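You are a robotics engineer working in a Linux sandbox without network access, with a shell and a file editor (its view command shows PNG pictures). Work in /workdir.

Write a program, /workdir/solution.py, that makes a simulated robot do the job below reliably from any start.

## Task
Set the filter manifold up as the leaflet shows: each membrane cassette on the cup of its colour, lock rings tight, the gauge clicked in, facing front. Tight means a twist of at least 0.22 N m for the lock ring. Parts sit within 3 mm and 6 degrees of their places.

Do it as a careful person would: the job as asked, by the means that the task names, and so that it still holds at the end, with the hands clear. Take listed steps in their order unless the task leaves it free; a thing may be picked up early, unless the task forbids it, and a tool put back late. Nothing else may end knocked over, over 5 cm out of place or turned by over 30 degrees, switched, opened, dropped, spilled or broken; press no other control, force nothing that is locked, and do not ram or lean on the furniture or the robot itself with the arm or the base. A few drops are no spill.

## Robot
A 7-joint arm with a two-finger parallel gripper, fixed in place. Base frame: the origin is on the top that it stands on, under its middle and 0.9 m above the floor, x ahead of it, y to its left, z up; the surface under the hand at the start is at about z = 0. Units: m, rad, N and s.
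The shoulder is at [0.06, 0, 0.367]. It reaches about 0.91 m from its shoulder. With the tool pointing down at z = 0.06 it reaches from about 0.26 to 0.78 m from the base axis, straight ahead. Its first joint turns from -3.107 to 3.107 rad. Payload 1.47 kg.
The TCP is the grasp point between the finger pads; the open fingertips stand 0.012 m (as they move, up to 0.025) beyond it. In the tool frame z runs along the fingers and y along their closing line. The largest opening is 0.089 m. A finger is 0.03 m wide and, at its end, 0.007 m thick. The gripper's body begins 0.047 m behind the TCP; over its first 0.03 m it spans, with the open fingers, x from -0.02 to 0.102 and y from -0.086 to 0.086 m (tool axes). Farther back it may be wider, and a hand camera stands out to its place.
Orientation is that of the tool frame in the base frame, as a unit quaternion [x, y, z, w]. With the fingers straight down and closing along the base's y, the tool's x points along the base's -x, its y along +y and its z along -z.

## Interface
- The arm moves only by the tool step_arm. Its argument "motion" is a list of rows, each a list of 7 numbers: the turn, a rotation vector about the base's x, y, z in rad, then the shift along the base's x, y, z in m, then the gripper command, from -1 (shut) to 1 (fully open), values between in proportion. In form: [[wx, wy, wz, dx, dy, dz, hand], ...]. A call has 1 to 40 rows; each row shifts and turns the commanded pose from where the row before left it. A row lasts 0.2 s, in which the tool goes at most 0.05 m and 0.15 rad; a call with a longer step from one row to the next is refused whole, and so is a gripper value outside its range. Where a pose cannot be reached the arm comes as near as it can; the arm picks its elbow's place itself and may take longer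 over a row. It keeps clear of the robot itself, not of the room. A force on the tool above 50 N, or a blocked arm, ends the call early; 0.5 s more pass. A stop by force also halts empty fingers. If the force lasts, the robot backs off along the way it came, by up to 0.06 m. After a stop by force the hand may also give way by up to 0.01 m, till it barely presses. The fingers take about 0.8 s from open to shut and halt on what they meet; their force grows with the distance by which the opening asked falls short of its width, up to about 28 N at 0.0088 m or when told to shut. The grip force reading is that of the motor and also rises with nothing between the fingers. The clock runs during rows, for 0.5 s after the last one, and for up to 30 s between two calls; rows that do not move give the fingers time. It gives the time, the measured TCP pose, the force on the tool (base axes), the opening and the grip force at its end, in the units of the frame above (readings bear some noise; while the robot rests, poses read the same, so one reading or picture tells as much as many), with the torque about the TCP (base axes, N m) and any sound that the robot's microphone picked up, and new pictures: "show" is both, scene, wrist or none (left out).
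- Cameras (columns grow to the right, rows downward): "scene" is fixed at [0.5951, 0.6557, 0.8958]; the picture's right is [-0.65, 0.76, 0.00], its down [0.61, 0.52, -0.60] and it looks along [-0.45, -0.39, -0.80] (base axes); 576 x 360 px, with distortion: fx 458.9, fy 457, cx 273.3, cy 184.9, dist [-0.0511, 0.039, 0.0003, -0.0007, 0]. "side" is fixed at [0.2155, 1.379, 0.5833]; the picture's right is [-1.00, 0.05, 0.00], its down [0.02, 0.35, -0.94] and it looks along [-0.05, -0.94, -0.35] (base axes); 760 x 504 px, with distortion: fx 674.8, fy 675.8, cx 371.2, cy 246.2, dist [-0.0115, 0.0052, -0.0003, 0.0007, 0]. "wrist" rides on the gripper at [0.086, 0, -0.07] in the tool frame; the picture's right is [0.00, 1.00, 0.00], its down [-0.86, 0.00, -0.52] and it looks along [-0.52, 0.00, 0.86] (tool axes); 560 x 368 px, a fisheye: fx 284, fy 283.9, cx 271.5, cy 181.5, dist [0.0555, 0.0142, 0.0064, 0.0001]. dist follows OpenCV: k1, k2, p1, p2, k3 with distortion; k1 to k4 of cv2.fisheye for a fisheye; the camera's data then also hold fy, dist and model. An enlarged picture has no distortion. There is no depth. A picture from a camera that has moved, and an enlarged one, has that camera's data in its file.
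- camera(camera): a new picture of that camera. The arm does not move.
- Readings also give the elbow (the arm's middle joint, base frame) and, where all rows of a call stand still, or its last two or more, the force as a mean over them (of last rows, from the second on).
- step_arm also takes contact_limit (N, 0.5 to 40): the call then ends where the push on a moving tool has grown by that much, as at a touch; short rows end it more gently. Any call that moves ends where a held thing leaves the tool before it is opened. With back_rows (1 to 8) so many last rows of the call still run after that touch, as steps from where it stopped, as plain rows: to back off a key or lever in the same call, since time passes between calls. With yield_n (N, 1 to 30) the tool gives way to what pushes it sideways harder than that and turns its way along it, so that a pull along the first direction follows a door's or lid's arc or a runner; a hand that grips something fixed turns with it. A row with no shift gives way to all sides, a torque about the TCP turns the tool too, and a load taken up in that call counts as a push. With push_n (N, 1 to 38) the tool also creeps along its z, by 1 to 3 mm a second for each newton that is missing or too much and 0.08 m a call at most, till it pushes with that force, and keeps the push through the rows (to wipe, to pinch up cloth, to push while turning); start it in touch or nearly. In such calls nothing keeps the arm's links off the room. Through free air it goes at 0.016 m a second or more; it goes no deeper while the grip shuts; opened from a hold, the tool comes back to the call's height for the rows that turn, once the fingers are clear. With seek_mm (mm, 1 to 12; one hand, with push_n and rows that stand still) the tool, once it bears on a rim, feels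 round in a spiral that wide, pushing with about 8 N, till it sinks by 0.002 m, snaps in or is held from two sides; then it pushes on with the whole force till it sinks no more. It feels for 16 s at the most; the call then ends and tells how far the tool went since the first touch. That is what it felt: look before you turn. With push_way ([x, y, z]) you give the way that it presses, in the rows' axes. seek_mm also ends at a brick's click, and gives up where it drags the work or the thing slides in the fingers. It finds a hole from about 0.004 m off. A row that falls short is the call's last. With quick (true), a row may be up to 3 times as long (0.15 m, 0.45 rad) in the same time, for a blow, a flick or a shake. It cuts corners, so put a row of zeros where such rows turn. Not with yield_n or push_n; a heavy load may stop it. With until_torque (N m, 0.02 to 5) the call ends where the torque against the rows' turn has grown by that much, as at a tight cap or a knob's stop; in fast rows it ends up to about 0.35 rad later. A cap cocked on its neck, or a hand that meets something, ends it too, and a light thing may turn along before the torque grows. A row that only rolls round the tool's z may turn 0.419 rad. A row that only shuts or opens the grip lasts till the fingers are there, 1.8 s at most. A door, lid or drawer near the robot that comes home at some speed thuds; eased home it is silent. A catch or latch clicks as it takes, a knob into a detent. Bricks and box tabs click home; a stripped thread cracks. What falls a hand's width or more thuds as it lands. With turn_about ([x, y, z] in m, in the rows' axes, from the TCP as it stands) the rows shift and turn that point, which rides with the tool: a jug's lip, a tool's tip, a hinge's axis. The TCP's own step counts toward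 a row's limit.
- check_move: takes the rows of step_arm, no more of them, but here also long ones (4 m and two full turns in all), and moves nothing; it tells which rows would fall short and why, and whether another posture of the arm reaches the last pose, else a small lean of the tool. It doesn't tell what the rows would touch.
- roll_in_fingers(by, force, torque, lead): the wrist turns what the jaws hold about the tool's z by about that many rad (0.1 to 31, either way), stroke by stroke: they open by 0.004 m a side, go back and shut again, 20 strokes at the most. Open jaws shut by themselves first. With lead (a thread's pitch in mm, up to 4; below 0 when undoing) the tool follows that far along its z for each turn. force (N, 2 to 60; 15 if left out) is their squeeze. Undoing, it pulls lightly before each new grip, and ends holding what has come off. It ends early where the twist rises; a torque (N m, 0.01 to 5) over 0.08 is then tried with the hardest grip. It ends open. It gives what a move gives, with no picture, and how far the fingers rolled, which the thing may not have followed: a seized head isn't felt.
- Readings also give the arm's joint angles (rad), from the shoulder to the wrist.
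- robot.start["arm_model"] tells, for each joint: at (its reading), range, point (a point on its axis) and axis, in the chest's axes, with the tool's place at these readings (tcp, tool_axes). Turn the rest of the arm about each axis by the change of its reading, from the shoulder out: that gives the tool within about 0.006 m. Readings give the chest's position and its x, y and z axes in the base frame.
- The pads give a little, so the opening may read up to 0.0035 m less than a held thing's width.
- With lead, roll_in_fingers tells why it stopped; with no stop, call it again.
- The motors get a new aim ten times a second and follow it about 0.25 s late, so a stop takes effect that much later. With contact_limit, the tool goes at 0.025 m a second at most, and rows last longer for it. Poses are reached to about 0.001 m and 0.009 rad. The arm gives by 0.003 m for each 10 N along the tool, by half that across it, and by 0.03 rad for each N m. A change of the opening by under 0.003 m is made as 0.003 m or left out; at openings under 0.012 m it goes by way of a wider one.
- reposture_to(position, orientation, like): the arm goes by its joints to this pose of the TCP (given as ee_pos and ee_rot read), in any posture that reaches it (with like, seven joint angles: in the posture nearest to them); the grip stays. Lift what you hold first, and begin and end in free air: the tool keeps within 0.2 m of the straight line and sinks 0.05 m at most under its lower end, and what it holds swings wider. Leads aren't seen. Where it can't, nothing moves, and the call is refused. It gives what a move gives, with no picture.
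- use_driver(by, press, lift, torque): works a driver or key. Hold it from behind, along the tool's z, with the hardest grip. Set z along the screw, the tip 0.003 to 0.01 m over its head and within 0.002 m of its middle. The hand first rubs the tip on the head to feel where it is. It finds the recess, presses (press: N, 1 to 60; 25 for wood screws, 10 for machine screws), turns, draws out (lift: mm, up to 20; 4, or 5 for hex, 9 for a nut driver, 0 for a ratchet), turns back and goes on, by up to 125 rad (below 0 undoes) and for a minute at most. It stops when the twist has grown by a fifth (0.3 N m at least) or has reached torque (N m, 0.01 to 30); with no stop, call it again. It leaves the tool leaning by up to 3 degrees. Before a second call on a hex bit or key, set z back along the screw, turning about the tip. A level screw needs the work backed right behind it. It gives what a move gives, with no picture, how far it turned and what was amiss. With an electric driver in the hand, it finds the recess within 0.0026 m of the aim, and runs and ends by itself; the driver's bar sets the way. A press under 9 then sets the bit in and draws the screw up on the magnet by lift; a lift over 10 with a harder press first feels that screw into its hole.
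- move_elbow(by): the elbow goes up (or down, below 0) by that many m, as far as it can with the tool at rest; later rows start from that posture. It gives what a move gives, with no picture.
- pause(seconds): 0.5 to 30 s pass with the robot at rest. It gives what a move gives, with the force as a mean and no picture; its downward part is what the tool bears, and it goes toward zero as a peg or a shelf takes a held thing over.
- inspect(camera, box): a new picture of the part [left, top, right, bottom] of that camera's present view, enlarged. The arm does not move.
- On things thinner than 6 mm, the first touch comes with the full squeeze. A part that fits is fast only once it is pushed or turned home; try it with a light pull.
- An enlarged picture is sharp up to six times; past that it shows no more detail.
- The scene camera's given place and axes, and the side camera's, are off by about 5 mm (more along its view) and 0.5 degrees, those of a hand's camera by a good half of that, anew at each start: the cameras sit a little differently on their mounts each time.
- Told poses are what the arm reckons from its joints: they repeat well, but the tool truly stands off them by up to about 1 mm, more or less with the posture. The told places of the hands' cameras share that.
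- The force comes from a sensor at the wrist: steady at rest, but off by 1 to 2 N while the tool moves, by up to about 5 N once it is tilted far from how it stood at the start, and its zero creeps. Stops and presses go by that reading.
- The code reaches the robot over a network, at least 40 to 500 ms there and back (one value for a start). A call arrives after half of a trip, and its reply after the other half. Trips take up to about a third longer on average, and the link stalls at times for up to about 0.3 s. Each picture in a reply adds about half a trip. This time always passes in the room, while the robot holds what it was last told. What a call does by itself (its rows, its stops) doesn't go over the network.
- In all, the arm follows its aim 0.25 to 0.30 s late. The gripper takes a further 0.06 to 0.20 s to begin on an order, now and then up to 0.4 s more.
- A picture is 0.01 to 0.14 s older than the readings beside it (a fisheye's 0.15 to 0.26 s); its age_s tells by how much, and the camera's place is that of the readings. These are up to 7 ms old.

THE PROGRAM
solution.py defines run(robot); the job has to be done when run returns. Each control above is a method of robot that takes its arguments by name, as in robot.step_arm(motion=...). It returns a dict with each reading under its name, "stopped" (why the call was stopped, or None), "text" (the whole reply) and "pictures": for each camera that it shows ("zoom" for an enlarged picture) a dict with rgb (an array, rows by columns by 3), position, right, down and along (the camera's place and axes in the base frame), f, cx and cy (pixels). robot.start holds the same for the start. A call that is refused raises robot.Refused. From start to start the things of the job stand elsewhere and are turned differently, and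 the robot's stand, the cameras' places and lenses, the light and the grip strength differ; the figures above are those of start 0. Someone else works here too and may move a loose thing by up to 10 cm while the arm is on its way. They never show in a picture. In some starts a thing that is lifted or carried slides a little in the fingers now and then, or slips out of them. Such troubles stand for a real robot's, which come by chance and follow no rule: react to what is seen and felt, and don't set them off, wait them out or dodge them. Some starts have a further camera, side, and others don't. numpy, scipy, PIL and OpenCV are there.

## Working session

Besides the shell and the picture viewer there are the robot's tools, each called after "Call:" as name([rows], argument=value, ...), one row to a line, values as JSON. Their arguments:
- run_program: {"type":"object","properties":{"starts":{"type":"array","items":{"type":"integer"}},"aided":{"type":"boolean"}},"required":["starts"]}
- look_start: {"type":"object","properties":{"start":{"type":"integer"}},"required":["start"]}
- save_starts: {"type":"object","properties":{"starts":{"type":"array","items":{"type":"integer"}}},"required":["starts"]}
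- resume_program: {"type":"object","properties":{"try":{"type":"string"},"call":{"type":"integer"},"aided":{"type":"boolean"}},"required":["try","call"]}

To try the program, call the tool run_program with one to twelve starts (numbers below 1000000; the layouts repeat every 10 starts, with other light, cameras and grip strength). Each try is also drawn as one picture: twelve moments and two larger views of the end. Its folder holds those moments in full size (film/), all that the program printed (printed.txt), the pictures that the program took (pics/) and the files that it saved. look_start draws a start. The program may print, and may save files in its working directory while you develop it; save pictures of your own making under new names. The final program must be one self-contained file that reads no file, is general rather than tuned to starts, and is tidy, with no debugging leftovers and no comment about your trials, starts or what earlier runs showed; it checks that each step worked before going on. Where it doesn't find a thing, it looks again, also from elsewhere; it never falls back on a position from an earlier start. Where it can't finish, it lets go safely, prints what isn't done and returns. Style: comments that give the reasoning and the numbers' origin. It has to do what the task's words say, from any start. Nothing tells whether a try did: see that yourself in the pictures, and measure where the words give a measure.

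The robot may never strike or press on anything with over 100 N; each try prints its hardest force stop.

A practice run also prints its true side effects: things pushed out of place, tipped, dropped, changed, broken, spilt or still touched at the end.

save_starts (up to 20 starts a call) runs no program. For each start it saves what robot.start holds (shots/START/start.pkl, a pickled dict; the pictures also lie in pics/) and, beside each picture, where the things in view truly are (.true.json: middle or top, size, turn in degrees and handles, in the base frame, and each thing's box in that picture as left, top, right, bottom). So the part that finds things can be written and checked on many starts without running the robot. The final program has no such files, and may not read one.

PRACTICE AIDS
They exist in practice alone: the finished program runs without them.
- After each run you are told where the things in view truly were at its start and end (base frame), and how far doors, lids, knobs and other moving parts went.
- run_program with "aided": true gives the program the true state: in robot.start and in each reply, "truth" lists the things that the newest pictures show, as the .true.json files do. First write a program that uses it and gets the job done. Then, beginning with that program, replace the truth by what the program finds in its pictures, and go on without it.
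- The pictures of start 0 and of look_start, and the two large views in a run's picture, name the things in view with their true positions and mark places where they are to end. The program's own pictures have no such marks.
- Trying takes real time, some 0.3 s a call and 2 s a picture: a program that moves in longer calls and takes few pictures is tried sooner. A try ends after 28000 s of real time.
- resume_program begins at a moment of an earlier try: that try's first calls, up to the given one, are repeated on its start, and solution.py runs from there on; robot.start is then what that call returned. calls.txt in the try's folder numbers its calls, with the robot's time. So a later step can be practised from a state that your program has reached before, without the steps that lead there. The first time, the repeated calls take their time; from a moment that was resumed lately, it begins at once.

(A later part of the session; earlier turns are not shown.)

```bash
cd /workdir; cat src/a_head.py src/b_kin.py src/c_body.py src/d_arm.py
```

```text
"""Set up the three-cup filter manifold in the leaflet's order.

The wrist camera surveys the bench; then supports, cassettes, funnels, lock rings and the gauge are
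fitted one by one.  Each part is measured just before it is gripped, again in the fingers, and once
more on its seat.  Lengths are in metres and angles in radians unless a name or comment says mm.
"""
import copy
import heapq
from dataclasses import dataclass
from functools import cache, cached_property
from itertools import combinations, permutations

import cv2
import numpy as np
from scipy.optimize import least_squares
from scipy.spatial.transform import Rotation

MM = 0.001
UP = np.array([0.0, 0.0, 1.0])


class Failed(Exception):
    """A step did not work; the text says which and why."""


class Slipped(Failed):
    """The part in the fingers got away."""


def unit(v):
    return v / np.maximum(np.linalg.norm(v, axis=-1, keepdims=True), 1e-12)


def wrap(angle):
    return (angle + np.pi) % (2 * np.pi) - np.pi


def turn(axis, angle):
    """Rotation matrices about coordinate axis 0, 1 or 2, for one angle or an array of them."""
    angle = np.asarray(angle, float)
    i, j = (axis + 1) % 3, (axis + 2) % 3
    m = np.zeros(angle.shape + (3, 3))
    m[..., axis, axis] = 1
    m[..., i, i] = m[..., j, j] = np.cos(angle)
    m[..., j, i] = np.sin(angle)
    m[..., i, j] = -np.sin(angle)
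    return m


def rotation(vector):
    return Rotation.from_rotvec(vector).as_matrix()


def rotation_vector(matrix):
    return Rotation.from_matrix(matrix).as_rotvec()


def pose(axes=None, place=None):
    """4 x 4 transforms from axes (as columns) and places; either may be a stack."""
    axes = np.eye(3) if axes is None else np.asarray(axes, float)
    place = np.zeros(3) if place is None else np.asarray(place, float)
    m = np.zeros(np.broadcast_shapes(axes.shape[:-2], place.shape[:-1]) + (4, 4))
    m[..., :3, :3], m[..., :3, 3], m[..., 3, 3] = axes, place, 1
    return m


def shifted(frame, by):
    moved = frame.copy()
    moved[..., :3, 3] += by
    return moved


def carry(frame, points):
    """Points (n x 3) given in a frame, or in each of a stack of frames, in the frame's parent."""
    return np.asarray(points) @ np.swapaxes(frame[..., :3, :3], -1, -2) + frame[..., None, :3, 3]


def angle_between(a, b):
    return np.arccos(np.clip(np.sum(unit(a) * unit(b), axis=-1), -1, 1))


def in_line(places):
    """A level frame in the middle of some places, with x from the first to the last."""
    span = places[-1] - places[0]
    return pose(turn(2, np.arctan2(span[1], span[0])), np.mean(places, 0))


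# ---------------------------------------------------------------------------------------------
# Kinematics.  The lengths and ranges are those of robot.start["arm_model"].  The joints turn
# about z and y in turn; each entry of LINKS leads from one joint to the next.
# ---------------------------------------------------------------------------------------------
LINKS = np.array([[0.06, 0, 0.367], [0, 0, 0], [0, 0, 0.293], [0.0525, 0, 0],
                  [-0.0775, 0, 0.3425], [0, 0, 0], [-0.076, 0, 0.097]])
SHOULDER = LINKS[0]
FLANGE_TO_TCP = pose(turn(2, np.pi), [0, 0, 0.1498])
JOINT_LOW = np.array([-3.05, -2.02, -3.05, -0.05, -3.05, -1.65, -3.05])
JOINT_HIGH = np.array([3.05, 2.05, 3.05, 3.15, 3.05, 3.1, 3.05])


def link_frames(joints):
    """The frames of the seven links and, last, of the tool, for joint angles (... x 7)."""
    frames, frame = [], np.eye(4)
    for i in range(7):
        frame = frame @ pose(turn(2 - i % 2, joints[..., i]), LINKS[i])
        frames.append(frame)
    return frames + [frame @ FLANGE_TO_TCP]


def solve_joints(tool, last_joint):
    """Closed-form inverse kinematics with the last joint as the free parameter.

    The last joint fixes the wrist's centre, its distance from the shoulder fixes the elbow's bend,
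    and the forearm has to be square to the sixth axis.  That leaves two swivels of the elbow times
    two ways of the shoulder: the result is ... x 4 x 7, with NaN where there is no solution.
    """
    link6 = tool[..., :3, :3] @ turn(2, -np.pi - np.asarray(last_joint))
    reach = tool[..., :3, 3] - link6 @ (LINKS[6] + FLANGE_TO_TCP[:3, 3]) - SHOULDER
    upper, fore = LINKS[2] + LINKS[3], LINKS[4]
    lengths = np.linalg.norm([upper, fore], axis=1)
    found = []
    with np.errstate(invalid="ignore", divide="ignore"):
        bend = np.arccos((np.sum(reach ** 2, -1) - np.sum(lengths ** 2)) / (2 * lengths.prod()))
        q4 = bend + np.arctan2(upper[0], upper[2]) - np.arctan2(fore[0], fore[2])
        chord = upper + turn(1, q4) @ fore
        lead = (q4 - np.arctan2(chord[..., 0], chord[..., 2]))[..., None]
        line, sixth = unit(reach), link6[..., 1]
        along = np.sum(line * sixth, -1, keepdims=True)
        across = unit(sixth - along * line)
        share = -along / np.tan(lead) / np.sqrt(1 - along ** 2)
        for swivel in (1, -1):
            side = share * across + swivel * np.sqrt(1 - share ** 2) * np.cross(line, across)
            forearm, hinge = line * np.cos(lead) + side * np.sin(lead), np.cross(line, side)
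            link4 = np.stack([np.cross(hinge, forearm), hinge, forearm], -1)
            s, w = link4 @ turn(1, -q4), np.swapaxes(link4, -1, -2) @ link6
            q5, q6 = np.arctan2(-w[..., 0, 1], w[..., 1, 1]), np.arctan2(-w[..., 2, 0], w[..., 2, 2])
            for way in (1, -1):
                q1 = np.arctan2(way * s[..., 1, 2], way * s[..., 0, 2])
                q2 = way * np.arccos(np.clip(s[..., 2, 2], -1, 1))
                q3 = np.arctan2(way * s[..., 2, 1], -way * s[..., 2, 0])
                found.append(np.stack(np.broadcast_arrays(q1, q2, q3, q4, q5, q6, wrap(last_joint)), -1))
    return np.stack(found, -2)


def joint_room(joints):
    """How far the nearest joint is from the end of its range (negative beyond it)."""
    return np.nan_to_num(np.minimum(joints - JOINT_LOW, JOINT_HIGH - joints).min(-1), nan=-1.0)


def follow(joints, tool):
    """Postures that reach `tool` from nearby ones with the least joint motion; NaN where none does."""
    for _ in range(7):
        frames = np.stack(link_frames(joints), -3)
        hand = frames[..., 7, :3, :]
        axes = np.stack([frames[..., i, :3, 2 - i % 2] for i in range(7)], -2)
        rates = np.concatenate([np.cross(axes, hand[..., None, :, 3] - frames[..., :7, :3, 3]), 0.3 * axes], -1)
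        twist = np.cross(hand[..., :3], tool[..., :3, :3], axis=-2).sum(-1) / 2
        miss = np.concatenate([tool[..., :3, 3] - hand[..., 3], 0.3 * twist], -1)
        step = rates @ np.linalg.solve(np.swapaxes(rates, -1, -2) @ rates + 2e-5 * np.eye(6), miss[..., None])
        joints = joints + np.clip(step[..., 0], -0.3, 0.3)
    return np.where(np.linalg.norm(miss, axis=-1, keepdims=True) < 0.3 * MM, joints, np.nan)


# ---------------------------------------------------------------------------------------------
# Room to move.  The robot is a set of balls (x, y, z, radius), everything else boxes and drums.
# The sizes are from the robot's description and from measuring it in the fixed cameras' pictures.
# ---------------------------------------------------------------------------------------------
FULL_OPENING = 0.0888
PAD_HALF_WIDTH, PAD_LENGTH, PAD_THICKNESS = 15 * MM, 38 * MM, 7 * MM
ARM_BALLS = [np.array(link) * MM for link in (
    [(0, 0, -80, 46), (0, 0, 0, 50), (0, -45, 0, 48)],
    [(0, -80, 0, 44), (0, -75, 55, 44), (0, -45, 100, 44), (0, -10, 140, 44), (0, 0, 195, 44)],
    [(15, 0, -45, 44), (52, 10, 0, 44), (52, -40, 0, 44)],
    [(0, -75, 0, 42), (-40, -70, 40, 40), (-77, -50, 80, 40), (-77, 0, 100, 40), (-77, 0, 165, 39)],
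    [(0, 0, -120, 39), (0, 25, -70, 38), (0, 45, 0, 38)],
    [(0, 0, 0, 40), (-76, 0, -5, 41), (-76, 0, 50, 40)])]


@dataclass(eq=False)
class Solid:
    """A box with these half sizes, or a drum (radius, half height), to be kept `margin` clear."""
    frame: np.ndarray
    half: tuple
    margin: float = 2 * MM

    def distance(self, points):
        p = np.abs((points - self.frame[:3, 3]) @ self.frame[:3, :3])
        x, y, z = p[..., 0], p[..., 1], p[..., 2]
        over = [a - b for a, b in zip((np.hypot(x, y), z) if len(self.half) == 2 else (x, y, z), self.half)]
        outside = np.sqrt(sum(np.maximum(o, 0) ** 2 for o in over))
        return outside + np.minimum(np.maximum.reduce(over), 0) - self.margin


def box(frame, low, high, margin=2 * MM):
    low, high = np.array(low, float), np.array(high, float)
    return Solid(frame @ pose(place=(low + high) / 2), tuple((high - low) / 2), margin)


def drum(frame, radius, low, high, margin=2 * MM):
    return Solid(frame @ pose(place=[0, 0, (low + high) / 2]), (radius, (high - low) / 2), margin)


# The robot's own controller stays about 1 cm from its stand: plate, foot, flange, column and mast.
STAND = [box(pose(), (-0.14, -0.125, 0.064), (0.135, 0.215, 0.10), 9 * MM),
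         drum(pose(), 0.11, 0, 0.064, 9 * MM),
         drum(pose(place=[0.06, 0, 0]), 0.063, 0.10, 0.112, 9 * MM),
         drum(pose(place=[0.06, 0, 0]), 0.047, 0.10, 0.30, 9 * MM),
         drum(pose(place=[-0.11, 0.175, 0]), 0.03, 0.10, 0.55, 15 * MM),
         drum(pose(place=[-0.11, 0.175, 0]), 0.08, 0.55, 0.85, 15 * MM)]
BENCH = box(pose(), (-3, -3, -1), (3, 3, 0), 1 * MM)


def fingertip(opening):
    """How far the fingertips stand beyond the TCP: they swing on 55 mm links, from 12 to 25 mm."""
    return np.sqrt(0.055 ** 2 - (opening / 2 - 0.009) ** 2) - 0.030


def hand_balls(opening):
    """The gripper and its camera in the tool frame.  Corners that matter are balls of radius 0."""
    y, z = opening / 2 / MM, fingertip(opening) / MM
    finger = [(x, y + 3.5, z - back, 3.5) for x in (-11.5, -4, 4, 11.5) for back in (3.5, 14, 24, 34.5)]
    finger += [(x, y + out, z, 0) for x in (-15, 15) for out in (0, 7)]
    finger += [(0, y + 7, z - back, 7) for back in (16, 28, 40)]
    finger += [(0, y + 10 + 9 * k, z - 44 - 10 * k, 9) for k in range(4)]
    finger += [(0, y / 2 + 36, z / 2 - 84, 10)]
    body = [(x, y, -57, 10) for x in (-12, 0, 12) for y in range(-42, 43, 14)]
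    body += [(0, y, -78, 26) for y in (-27, 0, 27)] + [(0, y, -105, 33) for y in (-19, 19)]
    body += [(0, 0, -135, 41), (0, 0, -170, 40), (-40, 0, -92, 15), (-40, 0, -110, 15)]
    body += [(-55, y, z, 0) for y in (-18, 18) for z in (-80, -122)]
    camera = [(x, y, z, 0) for x, z in ((75, -76), (97, -63), (110, -85), (88, -98)) for y in (-13, 13)]
    camera += [(92.5, 0, -81, 14), (50, 0, -130, 7), (65, 0, -115, 7), (78, 0, -102, 7)]
    return np.r_[finger, np.array(finger) * [1, -1, 1, 1], body, camera] * MM


def gap(centres, radii, solids, far=0.06):
    """The least distance of each set of balls (... x n x 3) from the solids, counted up to `far`."""
    least = np.full(centres.shape[:-2], far)
    middle = centres.mean(-2)
    spread = np.linalg.norm(centres - middle[..., None, :], axis=-1).max(-1) + radii.max()
    for solid in solids:
        near = solid.distance(middle) - spread < least
        if near.any():
            least[near] = np.minimum(least[near], (solid.distance(centres[near]) - radii).min(-1))
    return least


def hand_gap(tools, balls, solids):
    return gap(carry(tools, balls[:, :3]), balls[:, 3], solids)


def arm_gap(joints, balls, solids):
    """The least distance of the arm from the solids and from itself; `balls` ride on the tool."""
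    frames = link_frames(joints)
    large = balls[(balls[:, 3] >= 9 * MM) & (balls[:, 2] > -0.15) & (balls[:, 3] != 10 * MM)]
    links = [(carry(frame, b[:, :3]), b[:, 3]) for frame, b in zip(frames[:6] + frames[7:], ARM_BALLS + [large])]

    def joined(*numbers):
        return (np.concatenate([links[i][0] for i in numbers], -2), np.concatenate([links[i][1] for i in numbers]))

    least = gap(*joined(2, 3, 4, 5), solids)
    for (a, ra), (b, rb) in ((joined(0, 1), joined(4, 5, 6)), (joined(3, 4), joined(6))):
        apart = np.linalg.norm(a[..., :, None, :] - b[..., None, :, :], axis=-1) - ra[:, None] - rb
        least = np.minimum(least, apart.min((-1, -2)) - 6 * MM)
    return least


def crowding(distance, roomy):
    """A cost that is 0 from `roomy` on, 1 at a touch and infinite beyond it."""
    return np.where(distance < 0, np.inf, (1 - np.minimum(distance / roomy, 1)) ** 2)


def rough_postures(tools, now):
    """All postures for tool poses (... x 4 x 4) and their costs, with no regard to obstacles.

    The wrist is tried all round the tool's axis.  Near the stand only a wrist that is turned
    sideways or inward reaches; elsewhere the plain posture with the elbow up is the cheapest.
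    """
    outward = np.einsum("...i,...ij->...j", tools[..., :3, 3] - SHOULDER, tools[..., :3, :3])
    last_joint = np.radians(np.arange(0, 360, 8)) - np.arctan2(outward[..., 1], outward[..., 0])[..., None]
    q = solve_joints(tools[..., None, :, :], last_joint).reshape(*tools.shape[:-2], -1, 7)
    cost = crowding(joint_room(q) - 0.03, 0.25)
    valid = np.isfinite(cost)
    frames = link_frames(q[valid])
    cost[valid] += angle_between(frames[3][:, :3, 1], np.cross(UP, frames[4][:, :3, 3] - SHOULDER))
    cost[valid] += 0.15 * np.abs(q[valid][:, [2, 4]]).sum(1) + 0.1 * np.abs(q[valid] - now).max(1, initial=0)
    return q, cost


def posture_path(tools, balls, solids, now):
    """The best posture for a short move through `tools`, as (cost, joints at each pose)."""
    q, cost = rough_postures(tools[-1], now)
    order = np.argsort(cost)[:min(30, np.isfinite(cost).sum())]
    if not len(order):
        return np.inf, None
    path = [q[order]]
    for tool in tools[-2::-1]:
        path.insert(0, follow(np.nan_to_num(path[0]), tool))
    cost = cost[order] + crowding(joint_room(np.array(path)).min(0) - 0.02, 0.25)
    path = np.nan_to_num(path)
    cost += 0.5 * np.abs(np.diff(path[..., :6], axis=0)).max((0, 2), initial=0)
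    cost += 2 * crowding(arm_gap(path, balls, solids).min(0), 0.03)
    return cost.min(), path[:, cost.argmin()]


def route(start, goal, balls, solids, floor):
    """Waypoints between two postures, joined by straight moves in joint space; None if there are none.

    It is the shortest way through a small graph: both ends, the same raised, and plain postures
    over the bench.  Away from its ends the hand keeps 25 mm from everything and above `floor`.
    """
    nodes = [start, goal]
    ends = link_frames(np.array(nodes))[-1]
    for joints, tool in zip((start, goal), ends):
        for rise in (0.04, 0.08, 0.14, 0.22):
            joints = follow(joints, shifted(tool, rise * UP))
            if joint_room(joints) < 0.02:
                break
            nodes.append(joints)
    bearings = np.arctan2(ends[:, 1, 3], ends[:, 0, 3] - SHOULDER[0])
    for bearing, joints in zip(bearings, (start, goal)):
        nodes += [np.array([bearing, -0.3, 0, bend, 0, np.pi + 0.3 - bend, joints[6]]) for bend in (2.2, 2.5)]
        nodes.append(np.array([bearing, -0.45, 0, 2.3, *joints[4:]]))
        nodes.append(np.array([joints[0], joints[1] / 2, joints[2], 2.2, *joints[4:]]))

    def room(joints):
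        tools = link_frames(joints)[-1]
        lowest = (carry(tools, balls[:, :3])[..., 2] - balls[:, 3]).min(-1)
        return np.minimum(hand_gap(tools, balls, solids), arm_gap(joints, balls, solids)), lowest, tools[:, :3, 3]

    end_room, end_low, _ = room(np.array([start, goal]))

    def clear(a, b):
        free, lowest, places = room(np.linspace(a, b, int(np.abs(b - a).max() / 0.035) + 2))
        away = np.linalg.norm(places[:, None] - ends[:, :3, 3], axis=-1)
        aside = np.linalg.norm(places[:, None, :2] - ends[:, :2, 3], axis=-1)
        needed = np.minimum(0.025, (np.minimum(end_room, 0.01) - 3 * MM + 0.1 * away).min(1))
        return np.all(free >= needed) and np.all(lowest >= np.minimum(floor, (end_low - 0.01 + aside).min(1)))

    queue, done = [(0.0, 0.0, [0])], set()
    while queue:
        _, length, path = heapq.heappop(queue)
        here = path[-1]
        if here in done or (len(path) > 1 and not clear(nodes[path[-2]], nodes[here])):
            continue
        if here == 1:
            return [nodes[i] for i in path[1:]]
        done.add(here)
        for i in set(range(len(nodes))) - done:
            so_far = length + np.abs(nodes[i] - nodes[here]).max() + 0.3
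            heapq.heappush(queue, (so_far + np.abs(goal - nodes[i]).max(), so_far, path + [i]))
    return None


# ---------------------------------------------------------------------------------------------
# The arm.
# ---------------------------------------------------------------------------------------------
class Arm:
    """Moves in absolute poses.  The robot's rows are relative, so the commanded pose is tracked."""

    def __init__(self, robot):
        self.robot = robot
        self.state = robot.start
        self.aim = self.tool
        self.opening = self.width
        self.at_rest = False
        self.holding = None  # the width of what the fingers hold
        self.heard = ""

    @property
    def tool(self):
        return pose(Rotation.from_quat(self.state["ee_rot"]).as_matrix(), self.state["ee_pos"])

    @property
    def joints(self):
        return np.array(self.state["joint angles"])

    @property
    def width(self):
        return self.state["grip_width"]

    def note(self, reply):
        """Take in a reply; False if the robot stopped early.  Fingers that close on mean a lost part."""
        self.state, self.at_rest = reply, False
        self.heard += str(reply.get("heard") or "")
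        if reply["stopped"]:
            self.aim = self.tool
        if self.holding is not None and (self.width < self.holding - 7 * MM or "left the tool" in str(reply["stopped"])):
            raise Slipped("the part slipped out of the fingers")
        return not reply["stopped"]

    def rest(self):
        """Wait till the arm stands still: it follows 0.3 s late, and pictures are up to 0.26 s old."""
        if not self.at_rest:
            self.note(self.robot.pause(seconds=0.5))
            self.at_rest = True

    def rows(self, start, end, step, step_angle):
        shift, spin = end[:3, 3] - start[:3, 3], rotation_vector(end[:3, :3] @ start[:3, :3].T)
        count = int(max(1, np.ceil(np.linalg.norm(shift) / step), np.ceil(np.linalg.norm(spin) / step_angle)))
        return [np.r_[spin / count, shift / count, 2 * self.opening / FULL_OPENING - 1].tolist()] * count

    def move(self, target, step=0.02, step_angle=0.14, **limits):
        """Go straight to a pose, in rows of at most these steps; False if the robot stopped on the way."""
        rows, self.aim = self.rows(self.aim, target, step, step_angle), target
        return all(self.note(self.robot.step_arm(motion=rows[i:i + 40], **limits)) for i in range(0, len(rows), 40))

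    def grip(self, opening):
        self.opening = float(np.clip(opening, 0, FULL_OPENING))
        self.move(self.aim)

    def reaches(self, targets):
        """Whether the controller can go straight through these poses from the present posture."""
        rows = [self.rows(a, b, np.inf, np.inf)[0] for a, b in zip([self.aim, *targets], targets)]
        return "would fall short" not in self.robot.check_move(motion=rows)

    def repose(self, joints):
        tool = link_frames(joints)[-1]
        try:
            reply = self.robot.reposture_to(position=tool[:3, 3].tolist(), like=joints.tolist(),
                                            orientation=Rotation.from_matrix(tool[:3, :3]).as_quat().tolist())
        except self.robot.Refused:
            return False
        self.aim = tool
        return self.note(reply)

    def travel(self, goal, balls, solids, floor):
        """Go to a posture round the solids; False if there is no way or the robot stopped.

        The controller does not see the room, so it is only given legs that are short enough
        to leave it no choice of its own.
        """
        waypoints = route(self.joints, goal, balls, solids, floor)
        for waypoint in waypoints or []:
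            start = self.joints
            legs = int(np.ceil((np.abs(waypoint - start) / [1.2, 0.8, 1.2, 0.8, 1.6, 1.2, 6.2]).max() + 1e-6))
            if not all(self.repose(q) for q in np.linspace(start, waypoint, legs + 1)[1:]):
                return False
        return waypoints is not None
```

```bash
cd /workdir; cat src/e_see.py src/f_parts.py
```

```text
# ---------------------------------------------------------------------------------------------
# Seeing.  Every part is made of turned shapes, so its outline in a picture is a few circles and
# wall lines.  Poses are found by how well the picture's edges run along that outline, which
# depends little on light or colour cast.
# ---------------------------------------------------------------------------------------------
class Lathe:
    """A turned shape, in mm: its section (r, z), the circles that show as edges, and its walls."""
    CELL = 0.25 * MM

    def __init__(self, section, rims, walls=(), frame=None):
        self.rims, self.walls = np.array(rims) * MM, np.array(walls).reshape(-1, 3) * MM
        self.frame = pose() if frame is None else frame
        self.opaque = np.zeros((400, 128), np.uint8)
        if section:
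            cells = np.round(np.array(section) * MM / self.CELL).astype(np.int32) + [0, 8]
            cv2.fillPoly(self.opaque, [cells], 1)
            self.opaque = cv2.erode(self.opaque, np.ones((3, 3), np.uint8))

    def outline(self, eye, spacing):
        """Points on the outline as seen from `eye`, and its direction at each, in the shape's frame."""
        points, along = [], []
        for radius, z in self.rims:
            a = np.linspace(0, 2 * np.pi, max(10, int(2 * np.pi * radius / spacing)), endpoint=False) + z / MM
            points.append(np.c_[radius * np.cos(a), radius * np.sin(a), np.full(len(a), z)])
            along.append(np.c_[-np.sin(a), np.cos(a), 0 * a])
        for radius, low, high in self.walls:
            if np.hypot(*eye[:2]) > radius:
                z = np.linspace(low, high, int((high - low) / spacing) + 3)[1:-1]
                for side in (-1, 1):
                    a = np.arctan2(eye[1], eye[0]) + side * np.arccos(radius / np.hypot(*eye[:2]))
                    points.append(np.c_[0 * z + radius * np.cos(a), 0 * z + radius * np.sin(a), z])
                    along.append(np.tile(UP, (len(z), 1)))
        return np.concatenate(points), np.concatenate(along)

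    def hides(self, points, eye):
        """Whether the shape stands between points and the eye, both in the shape's frame."""
        way = unit(eye - points)
        nearest = np.maximum(np.sum(([0, 0, 0.04] - points) * way, -1) - 0.05, 0)
        steps = points[:, None] + way[:, None] * (nearest[:, None] + np.arange(0.7, 100, 1.4) * MM)[..., None]
        column = np.minimum(np.hypot(steps[..., 0], steps[..., 1]) / self.CELL + 0.5, 127).astype(int)
        row = np.clip(steps[..., 2] / self.CELL + 8.5, 0, 399).astype(int)
        return self.opaque[row, column].any(1)


def blocks(solid, points, eye):
    """Whether a solid, taken as a box, stands between points and the eye."""
    half = np.array(solid.half if len(solid.half) == 3 else (solid.half[0], *solid.half))
    into = np.linalg.inv(solid.frame)
    start, end = carry(into, points), carry(into, np.atleast_2d(eye))
    way = end - start + 1e-12
    first, second = (-half - start) / way, (half - start) / way
    return np.maximum(np.minimum(first, second).max(1), 0) < np.minimum(np.maximum(first, second).min(1), 1)


def finger_boxes(tool, opening):
    """What the fingers hide from the wrist camera: pads, ribs and links, with 1 mm to spare."""
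    y, z = opening / 2 / MM, fingertip(opening) / MM
    sizes = [((-16, y - 0.5, z - 40), (16, y + 8, z + 1)), ((-9, y + 5, z - 50), (9, y + 16, z - 7)),
             ((-18, y - 4, z - 90), (18, y + 50, z - 38))]
    return [box(tool @ pose(turn(2, side)), np.array(low) * MM, np.array(high) * MM)
            for side in (0, np.pi) for low, high in sizes]


def sample(image, pixels):
    flat = pixels.reshape(-1, pixels.shape[-2], 2).astype(np.float32)
    return cv2.remap(image, flat, None, cv2.INTER_LINEAR).reshape(*pixels.shape[:-1], -1)


CAMERA_ON_TOOL = pose(turn(1, -0.5440) @ turn(2, np.pi / 2), [0.086, 0, -0.07])  # as the robot tells it


class View:
    """A picture of the wrist camera.  `mount` is how the camera truly sits, against its told place."""

    def __init__(self, picture, opening, mount, leaflets=()):
        self.rgb, self.mount, self.leaflets = picture["rgb"], mount, leaflets
        axes = np.column_stack([picture["right"], picture["down"], picture["along"]])
        self.told = pose(Rotation.from_matrix(axes).as_matrix(), picture["position"])
        self.tool = self.told @ np.linalg.inv(CAMERA_ON_TOOL)
        self.focal = np.array([picture["f"], picture.get("fy", picture["f"])])
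        self.centre = np.array([picture["cx"], picture["cy"]])
        self.fisheye = picture["dist"] if picture.get("model") == "fisheye" else None
        self.size = np.array(self.rgb.shape[1::-1])
        self.light = max(float(np.percentile(self.rgb[::4, ::4].max(2), 70)), 1.0)
        self.screens = finger_boxes(self.tool, opening) + [STAND[0], STAND[3]]
        self.fields = {}

    @property
    def frame(self):
        return self.told @ self.mount

    @property
    def eye(self):
        return self.frame[:3, 3]

    def pixels(self, local):
        """Pixels of points that are given in the camera's axes."""
        x, y, z = local[..., 0], local[..., 1], local[..., 2]
        if self.fisheye is None:
            scale = 1 / np.maximum(z, 1e-4)
        else:
            aside = np.maximum(np.hypot(x, y), 1e-9)
            angle = np.minimum(np.arctan2(aside, z), 1.4)
            scale = angle * np.polyval([*self.fisheye[::-1], 1], angle ** 2) / aside
        return np.stack([x * scale, y * scale], -1) * self.focal + self.centre

    def project(self, points):
        frame = self.frame
        return self.pixels((points - frame[:3, 3]) @ frame[:3, :3])

    def rays(self, pixels):
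        """Directions, in the base frame, of pixels of a wide picture."""
        flat = (pixels - self.centre) / self.focal
        angle = bent = np.linalg.norm(flat, axis=-1, keepdims=True)
        for _ in range(12):
            angle = (angle + bent / np.polyval([*self.fisheye[::-1], 1], angle ** 2)) / 2
        return np.c_[unit(flat) * np.sin(angle), np.cos(angle)] @ self.frame[:3, :3].T

    def shows(self, points, border=3):
        pixels = self.project(points)
        seen = np.all((pixels > border) & (pixels < self.size - border), -1)
        for solid in [*self.screens, *self.leaflets]:
            seen &= ~blocks(solid, points, self.eye)
        return seen

    def pixel_size(self, point):
        return np.linalg.norm(point - self.eye) / self.focal[0]

    def edges(self, blur):
        """The colour structure tensor as (strength, strength cos 2a, strength sin 2a) and its noise.

        Logarithms make the strength a contrast, the same in shade as in light.  Smoothing the
        tensor merges the two flanks of a thin line into one ridge along its middle.
        """
        if blur not in self.fields:
            image = cv2.GaussianBlur(np.log(self.rgb.astype(np.float32) + 25), (0, 0), 0.7 * blur)
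            gx, gy = (cv2.Sobel(image, cv2.CV_32F, *order, scale=blur / 8) for order in ((1, 0), (0, 1)))
            xx, yy, xy = (gx * gx).sum(2), (gy * gy).sum(2), (gx * gy).sum(2)
            tensor = cv2.GaussianBlur(np.dstack([xx + yy, xx - yy, 2 * xy]), (0, 0), 0.8 * blur)
            self.fields[blur] = tensor, max(6 * float(np.percentile(tensor[..., 0], 30)), 0.012 ** 2)
        return self.fields[blur]

    def grain(self, blur):
        """Edge directions alone: each clear edge counts as 1, whatever its contrast."""
        if ("grain", blur) not in self.fields:
            tensor, noise = self.edges(blur)
            self.fields["grain", blur] = tensor[..., 1:] / (tensor[..., :1] + noise)
        return self.fields["grain", blur]

    def outline(self, shape, frame, spacing, others=()):
        """The visible outline of a shape: points, their pixels' normals, and the visible share."""
        eye, found = self.eye, []
        for lathe in shape:
            at = frame @ lathe.frame
            points, along = lathe.outline(carry(np.linalg.inv(at), [eye])[0], spacing)
            found.append(np.c_[carry(at, points), along @ at[:3, :3].T])
        found = np.concatenate(found)
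        counts = []
        for group in ([(shape, frame)], others):
            for lathes, at in group:
                for lathe in lathes:
                    into = np.linalg.inv(at @ lathe.frame)
                    found = found[~lathe.hides(carry(into, found[:, :3]), carry(into, [eye])[0])]
            counts.append(len(found))
        points, along = np.hsplit(found[self.shows(found[:, :3])], 2)
        run = unit(self.project(points + 0.1 * MM * along) - self.project(points))
        return points, run[:, ::-1] * [1, -1], len(points) / max(counts[0], 1)


def match(views, shape, frame, offsets, step, others=()):
    """How well edges run along the outline for each offset of the pose: about 0 by chance, 1 at best.

    `step` is the offsets' spacing; edges are blurred to it, so that none is stepped over.
    """
    total, weight = np.zeros(len(offsets)), 0.0
    for view in views:
        if np.any(np.abs(view.project(frame[:3, 3]) - view.size / 2) > view.size / 2 + 40):
            continue
        points, normals, share = view.outline(shape, frame, 3 * MM + step, others)
        if share < 0.25:
            continue
        size = view.pixel_size(frame[:3, 3])
        blur = float(2 ** (np.round(2 * np.log2(max(0.6 * step / size, 0.7))) / 2))
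        seen = view.frame
        local = ((points - seen[:3, 3]) @ seen[:3, :3])[None] + (offsets @ seen[:3, :3])[:, None]
        wanted = np.c_[normals[:, 0] ** 2 - normals[:, 1] ** 2, 2 * normals[:, 0] * normals[:, 1]]
        grain = sample(view.grain(blur), view.pixels(local.astype(np.float32)))
        total += share / size * np.einsum("opk,pk->o", grain, wanted) / len(points)
        weight += share / size
    return total / max(weight, 1e-9)


def grid(reach, step, axes=np.eye(3)[:2]):
    ticks = np.arange(-round(reach / step), round(reach / step) + 1) * step
    return np.stack(np.meshgrid(*[ticks] * len(axes), indexing="ij"), -1).reshape(-1, len(axes)) @ axes


def nudged(frame, change):
    """A pose shifted by change[:3] and turned about its own origin by the rotation vector change[3:]."""
    return pose(rotation(change[3:]) @ frame[:3, :3], frame[:3, 3] + change[:3])


def edge_marks(view, shape, frame, reach, others=()):
    """For each outline point the best edge within `reach` across it: (point in the shape's frame,
    normal, edge pixel, weight).  Nearer edges are preferred, as chamfers put rims side by side."""
    points, normals, _ = view.outline(shape, frame, 1.2 * MM, others)
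    if not len(points):
        return points, normals, normals, np.zeros(0)
    size = view.pixel_size(frame[:3, 3])
    tensor, noise = view.edges(1.4 if size < 0.5 * MM else 0.7)
    span = np.ceil(max(reach / size, 1.5))
    across = np.arange(-span - 0.5, span + 0.6, 0.5)
    pixels = view.project(points)
    t = sample(tensor, pixels[:, None] + normals[:, None] * across[:, None])
    nx, ny = normals.T[:, :, None]
    aligned = np.maximum(t[..., 1] * (nx ** 2 - ny ** 2) + t[..., 2] * 2 * nx * ny, 0)
    left, middle, right = np.sqrt(aligned[:, :-2]), np.sqrt(aligned[:, 1:-1]), np.sqrt(aligned[:, 2:])
    peak = (middle >= left) & (middle > right) & (aligned[:, 1:-1] > 0.6 * t[:, 1:-1, 0])
    rows, best = np.arange(len(points)), np.argmax(peak * middle * np.exp(-(across[1:-1] / span) ** 2 * 1.5), 1)
    left, middle, right, peak = (a[rows, best] for a in (left, middle, right, peak))
    found = across[1:-1][best] + peak * 0.25 * (right - left) / np.maximum(2 * middle - left - right, 1e-9)
    weight = peak * middle ** 2 / (middle ** 2 + noise)
    return carry(np.linalg.inv(frame), points), normals, pixels + normals * found[:, None], weight


def edge_misses(view, frame, marks):
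    """Weighted distances of marked edges from the outline at this pose, in mm on the part."""
    points, normals, pixels, weight = marks
    miss = np.sum((view.project(carry(frame, points)) - pixels) * normals, 1)
    return miss * weight * view.pixel_size(frame[:3, 3]) / MM


def refine(views, shape, frame, spread, others=()):
    """Fit a pose to the edges.  `spread` (6 x n) spans its freedom, each column as long as is likely.

    Returns the pose and the share of its visible outline that has an edge on it.  The edges' errors
    of about 0.1 mm go together, so however many there are, they count as three measurements.
    """
    change = np.zeros(spread.shape[1])
    for reach in (1.2, 0.7, 0.5):
        marks = [edge_marks(view, shape, nudged(frame, spread @ change), reach * MM, others) for view in views]
        weights = np.concatenate([m[3] for m in marks])

        def misses(x):
            return np.concatenate([edge_misses(v, nudged(frame, spread @ x), m) for v, m in zip(views, marks)])

        scale = reach / 3
        worth = np.sqrt(3 / (weights @ weights + 1)) / 0.1
        change = least_squares(lambda x: np.r_[worth * scale * np.arctan(misses(x) / scale), x], change, max_nfev=12).x
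    on_edge = weights * (np.abs(misses(change)) < 0.3 * weights)
    return nudged(frame, spread @ change), on_edge.sum() / max(len(weights), 30)


def freedom(aside, up, tilt, spin=0.0):
    """A spread for `refine`: mm along the bench and upward, rad about level axes and the upright one."""
    spread = np.diag([aside * MM, aside * MM, up * MM, tilt, tilt, spin])
    return spread[:, spread.any(0)]


def climb(views, shape, frame, steps, axes=np.eye(3)[:2], others=()):
    """The best match near a pose, from searches of (reach, step) in mm in turn; returns (score, pose)."""
    for reach, step in np.array(steps) * MM:
        offsets = grid(reach, step, axes)
        scores = match(views, shape, frame, offsets, step, others)
        frame = shifted(frame, offsets[scores.argmax()])
    return scores.max(), frame


def paint(views, shape, frame, circles, at=None):
    """Hue, saturation and brightness (the picture's light parts count as 1) on circles of a shape."""
    found = [np.zeros((0, 3))]
    for view in views:
        points = view.outline([Lathe(None, circles, frame=at)], frame, 2 * MM, [(shape, frame)])[0]
        if len(points):
            rgb = sample(view.rgb, view.project(points)[None]).astype(np.float32)
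            found.append(cv2.cvtColor(rgb / view.light, cv2.COLOR_RGB2HSV)[0])
    return np.concatenate(found)


# ---------------------------------------------------------------------------------------------
# The parts, measured in enlarged pictures.  Each has its origin under its foot and z up its axis.
# ---------------------------------------------------------------------------------------------
SUPPORT_SHAPE = [Lathe([(0, 0), (5, 0), (5, 14), (16, 14), (16, 34), (14, 34), (12.8, 32.8), (12.8, 30), (0, 30)],
                       [(16, 34), (13.9, 34), (12.85, 32.8), (12.9, 29.6), (16, 14.5), (5, 0)], [(16, 14, 34), (5, 0, 14)])]
CASSETTE_SHAPE = [Lathe([(0, 0), (12.5, 0), (12.5, 10.3), (11.8, 11), (0, 11)],
                        [(9.1, 11.1), (12.5, 10.2), (12.5, 0)], [(12.5, 0, 10)])]
FUNNEL_SHAPE = [Lathe(None, [(14.6, z) for z in np.arange(27.7, 74, 9)] + [(18.5, 1), (18.5, 9)], [(14.4, 10, 75)])]
RING_SHAPE = [Lathe([(22, 0), (26, 0), (26, 30), (25, 31), (15.2, 31), (15.2, 25), (22, 25)],
                    [(26, 30), (15.2, 30.5), (26, 0), (21.4, 1)], [(26, 0, 30)])]
GAUGE_SHAPE = [Lathe([(0, 0), (4, 0), (4, 12), (8, 12), (8, 24), (0, 24)], [(4, 0), (8, 12)], [(4, 0, 12), (8, 12, 23)]),
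               Lathe([(0, 0), (20, 0), (20, 20), (0, 20)], [(20, 0.7), (20, 19.3), (17.5, 20)], [(20, 0, 20)],
                     pose(turn(0, np.pi / 2), [0, 10 * MM, 43 * MM]))]
CUP_SHAPE = [Lathe([(0, 47), (21, 47), (21, 75), (18, 75), (16.5, 73.3), (16.5, 62.7), (7, 62.7), (5.6, 61), (5.6, 50), (0, 50)],
                   [(21.1, 74.5), (18, 74.9), (16.5, 73.3), (6.95, 62.85), (5.5, 61.2), (21.2, 61.2), (21.2, 47.4)], [(21.2, 48, 74)])]
PORT_SHAPE = [Lathe([(4.2, 38), (9, 38), (9, 54), (5.7, 54), (4.2, 52.5)], [(9, 53.5), (5.6, 54), (4.4, 52.6)], [(9, 42, 53)])]


def drums(*sizes, frame=pose()):
    return [drum(frame, *np.array(size) * MM) for size in sizes]


def placed(things, frame):
    """Copies of lathes or solids whose frames were given in `frame`."""
    copies = [copy.copy(thing) for thing in things]
    for thing in copies:
        thing.frame = frame @ thing.frame
    return copies


@dataclass(frozen=True)
class Hold:
    """A way to hold a part, in mm: the width between the pads, the stretch of the part's axis beside
    which they may bear, and the hand's turn about that axis (for a part that isn't round)."""
    width: float
    band: tuple
    spin: float = 0.0


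@dataclass(eq=False)
class Kind:
    """A kind of part.  Heights are those of its foot above the bench, in mm."""
    name: str
    shape: list
    bulk: list
    skin: list  # circles on its surface at which its shade is read
    shades: tuple
    holds: tuple
    rests: tuple  # the ways it can lie on the bench, the upright one first if it has one
    seat: float  # when fitted
    release: float  # when let go: the pads can't follow a support or cassette into its recess
    entry: float  # when just clear of what it goes into or over
    in_rack: float = 0  # in a hole of the rack; 0 if it has no stem

    @cached_property
    def corners(self):
        """Points round the ends and the middle of each of its drums."""
        a = np.radians(range(0, 360, 30))
        ring = np.concatenate([np.c_[np.cos(a), np.sin(a), 0 * a + z] for z in (-1, 0, 1)])
        return np.concatenate([carry(d.frame, ring * np.array(d.half)[[0, 0, 1]]) for d in self.bulk])

    @cached_property
    def middle(self):
        return np.array([0, 0, self.corners[:, 2].max() / 2])

    @cached_property
    def size(self):
        return np.linalg.norm(self.corners - self.middle, axis=1).max()

    def resting(self, axes, floor=0.0):
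        """The pose with these axes in which it touches the floor and has its middle over the origin."""
        return pose(axes, [*-(axes @ self.middle)[:2], floor - (self.corners @ axes.T)[:, 2].min()])


def leans(*degrees):
    return tuple(turn(1, np.radians(degrees)))


COLOURS = {"red": 0, "yellow": 45, "blue": 220}  # hues in degrees
SUPPORT = Kind("support", SUPPORT_SHAPE, drums((5, 0, 14), (16, 14, 34)), [(15, 34.1), (16.1, 24)], ("plain",),
               (Hold(32, (14, 34)),), leans(52, 90, 180), seat=49, release=56, entry=75, in_rack=6)
CASSETTE = Kind("cassette", CASSETTE_SHAPE, drums((12.5, 0, 11)), [(11, 11.1), (12.6, 5)], tuple(COLOURS),
                (Hold(25, (0.5, 10.5)),), leans(0, 90, 180), seat=79, release=82.2, entry=83)
FUNNEL = Kind("funnel", FUNNEL_SHAPE, drums((18.5, 0, 9), (14.4, 9, 75)), [(14.4, 40)], ("plain",),
              (Hold(29, (13, 74)),), leans(0, 93.5, 180), seat=84, release=85, entry=90)
RING = Kind("lock ring", RING_SHAPE, drums((26, 0, 31)), [(20.5, 31.1), (26.1, 15)], ("dark",),
            (Hold(52, (1, 30)),), leans(0, 90, 180), seat=69, release=75, entry=159)
GAUGE = Kind("gauge", GAUGE_SHAPE, drums((4, 0, 12), (8, 12, 24)) + drums((20, 0, 20), frame=GAUGE_SHAPE[1].frame),
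             [(8.1, 18)], ("dark", "plain", "yellow", "red"),
             tuple(Hold(*((40, (37, 49)) if k % 2 else (20, (26, 60))), k * np.pi / 2) for k in range(4)),
             (turn(0, np.pi / 2), *leans(112)), seat=42, release=42, entry=54, in_rack=8)
MANIFOLD_BULK = [box(pose(), np.array(low) * MM, np.array(high) * MM) for low, high in (
    ((-155, -16, 0), (155, 16, 44)), ((-175, -5, 20), (-155, 5, 38)),
    ((-138, -48, 0), (-112, 48, 18)), ((112, -48, 0), (138, 48, 18)))]
CUP_SPACING, PORT_OFFSET = 90 * MM, 142 * MM
HOLE_SPACING, RACK_WIDTH, RACK_HEIGHT = 60 * MM, 52 * MM, 20 * MM


@dataclass(eq=False)
class Part:
    kind: Kind
    frame: np.ndarray
    shade: str

    @property
    def middle(self):
        return carry(self.frame, [self.kind.middle])[0]


@dataclass(eq=False)
class Seat:
    """A cup (with its colour) or the gauge's port, and the kinds of part that have been fitted on it."""
    name: str
    frame: np.ndarray
    stack: list

    def place_of(self, height):
        return shifted(self.frame, height * MM * UP)

    @property
    def shape(self):
        own = PORT_SHAPE if self.name == "port" else CUP_SHAPE
        return own + [lathe for kind in self.stack for lathe in placed(kind.shape, pose(place=kind.seat * MM * UP))]

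    @property
    def solids(self):
        own = drums((9, 40, 54) if self.name == "port" else (21.2, 40, 75), frame=self.frame)
        return own + [solid for kind in self.stack for solid in placed(kind.bulk, self.place_of(kind.seat))]


class Fence:
    """The room in which the hand may move.  The shelf over the back of the bench is out of the camera's
    sight, so the hand keeps to the convex hull of the work (plus its own 0.17 m) and 0.55 m round the column."""
    WAYS = turn(2, np.radians(range(0, 360, 15)))[:, :, 0]

    def __init__(self, points):
        self.reach = np.max([self.WAYS @ SHOULDER + 0.55] + [self.WAYS @ point + 0.17 for point in points], 0)

    def distance(self, points):
        return (self.reach - points @ self.WAYS.T).min(-1)


class Bench:
    """What is known of the bench.  The manifold's x points to its port, and its front is on its -y side."""

    def __init__(self):
        self.leaflets, self.seats, self.loose = [], [], []
        self.manifold = None
        self.holes = []  # places on the bench under the rack's holes
        self.bare = np.zeros((0, 3))  # spots of empty bench to put a part down on

    def fixtures(self):
        """The manifold's body and the rack, which is known piece by piece from its holes."""
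        solids = [] if self.manifold is None else placed(MANIFOLD_BULK, self.manifold)
        for hole in self.holes:
            nearest = sorted(self.holes, key=lambda other: np.linalg.norm(other - hole))[:2]
            half = np.array([HOLE_SPACING, RACK_WIDTH, RACK_HEIGHT]) / 2
            solids.append(Solid(pose(in_line(nearest)[:3, :3], hole + half * UP), tuple(half)))
        return solids

    def things(self, without=None):
        return (self.fixtures() + [solid for seat in self.seats for solid in seat.solids]
                + [solid for part in self.loose if part is not without for solid in placed(part.kind.bulk, part.frame)])

    def solids(self, without=None):
        fence = Fence([thing.frame[:3, 3] for thing in self.loose + self.seats])
        return self.things(without) + self.leaflets + STAND + [BENCH, fence]

    def shapes(self, near, without=None):
        """The shapes that may hide something at a point, as (shape, frame)."""
        shapes = [(seat.shape, seat.frame) for seat in self.seats if seat is not without]
        shapes += [(part.kind.shape, part.frame) for part in self.loose if part is not without]
        return [(shape, frame) for shape, frame in shapes if np.linalg.norm((frame[:3, 3] - near)[:2]) < 0.11]
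```

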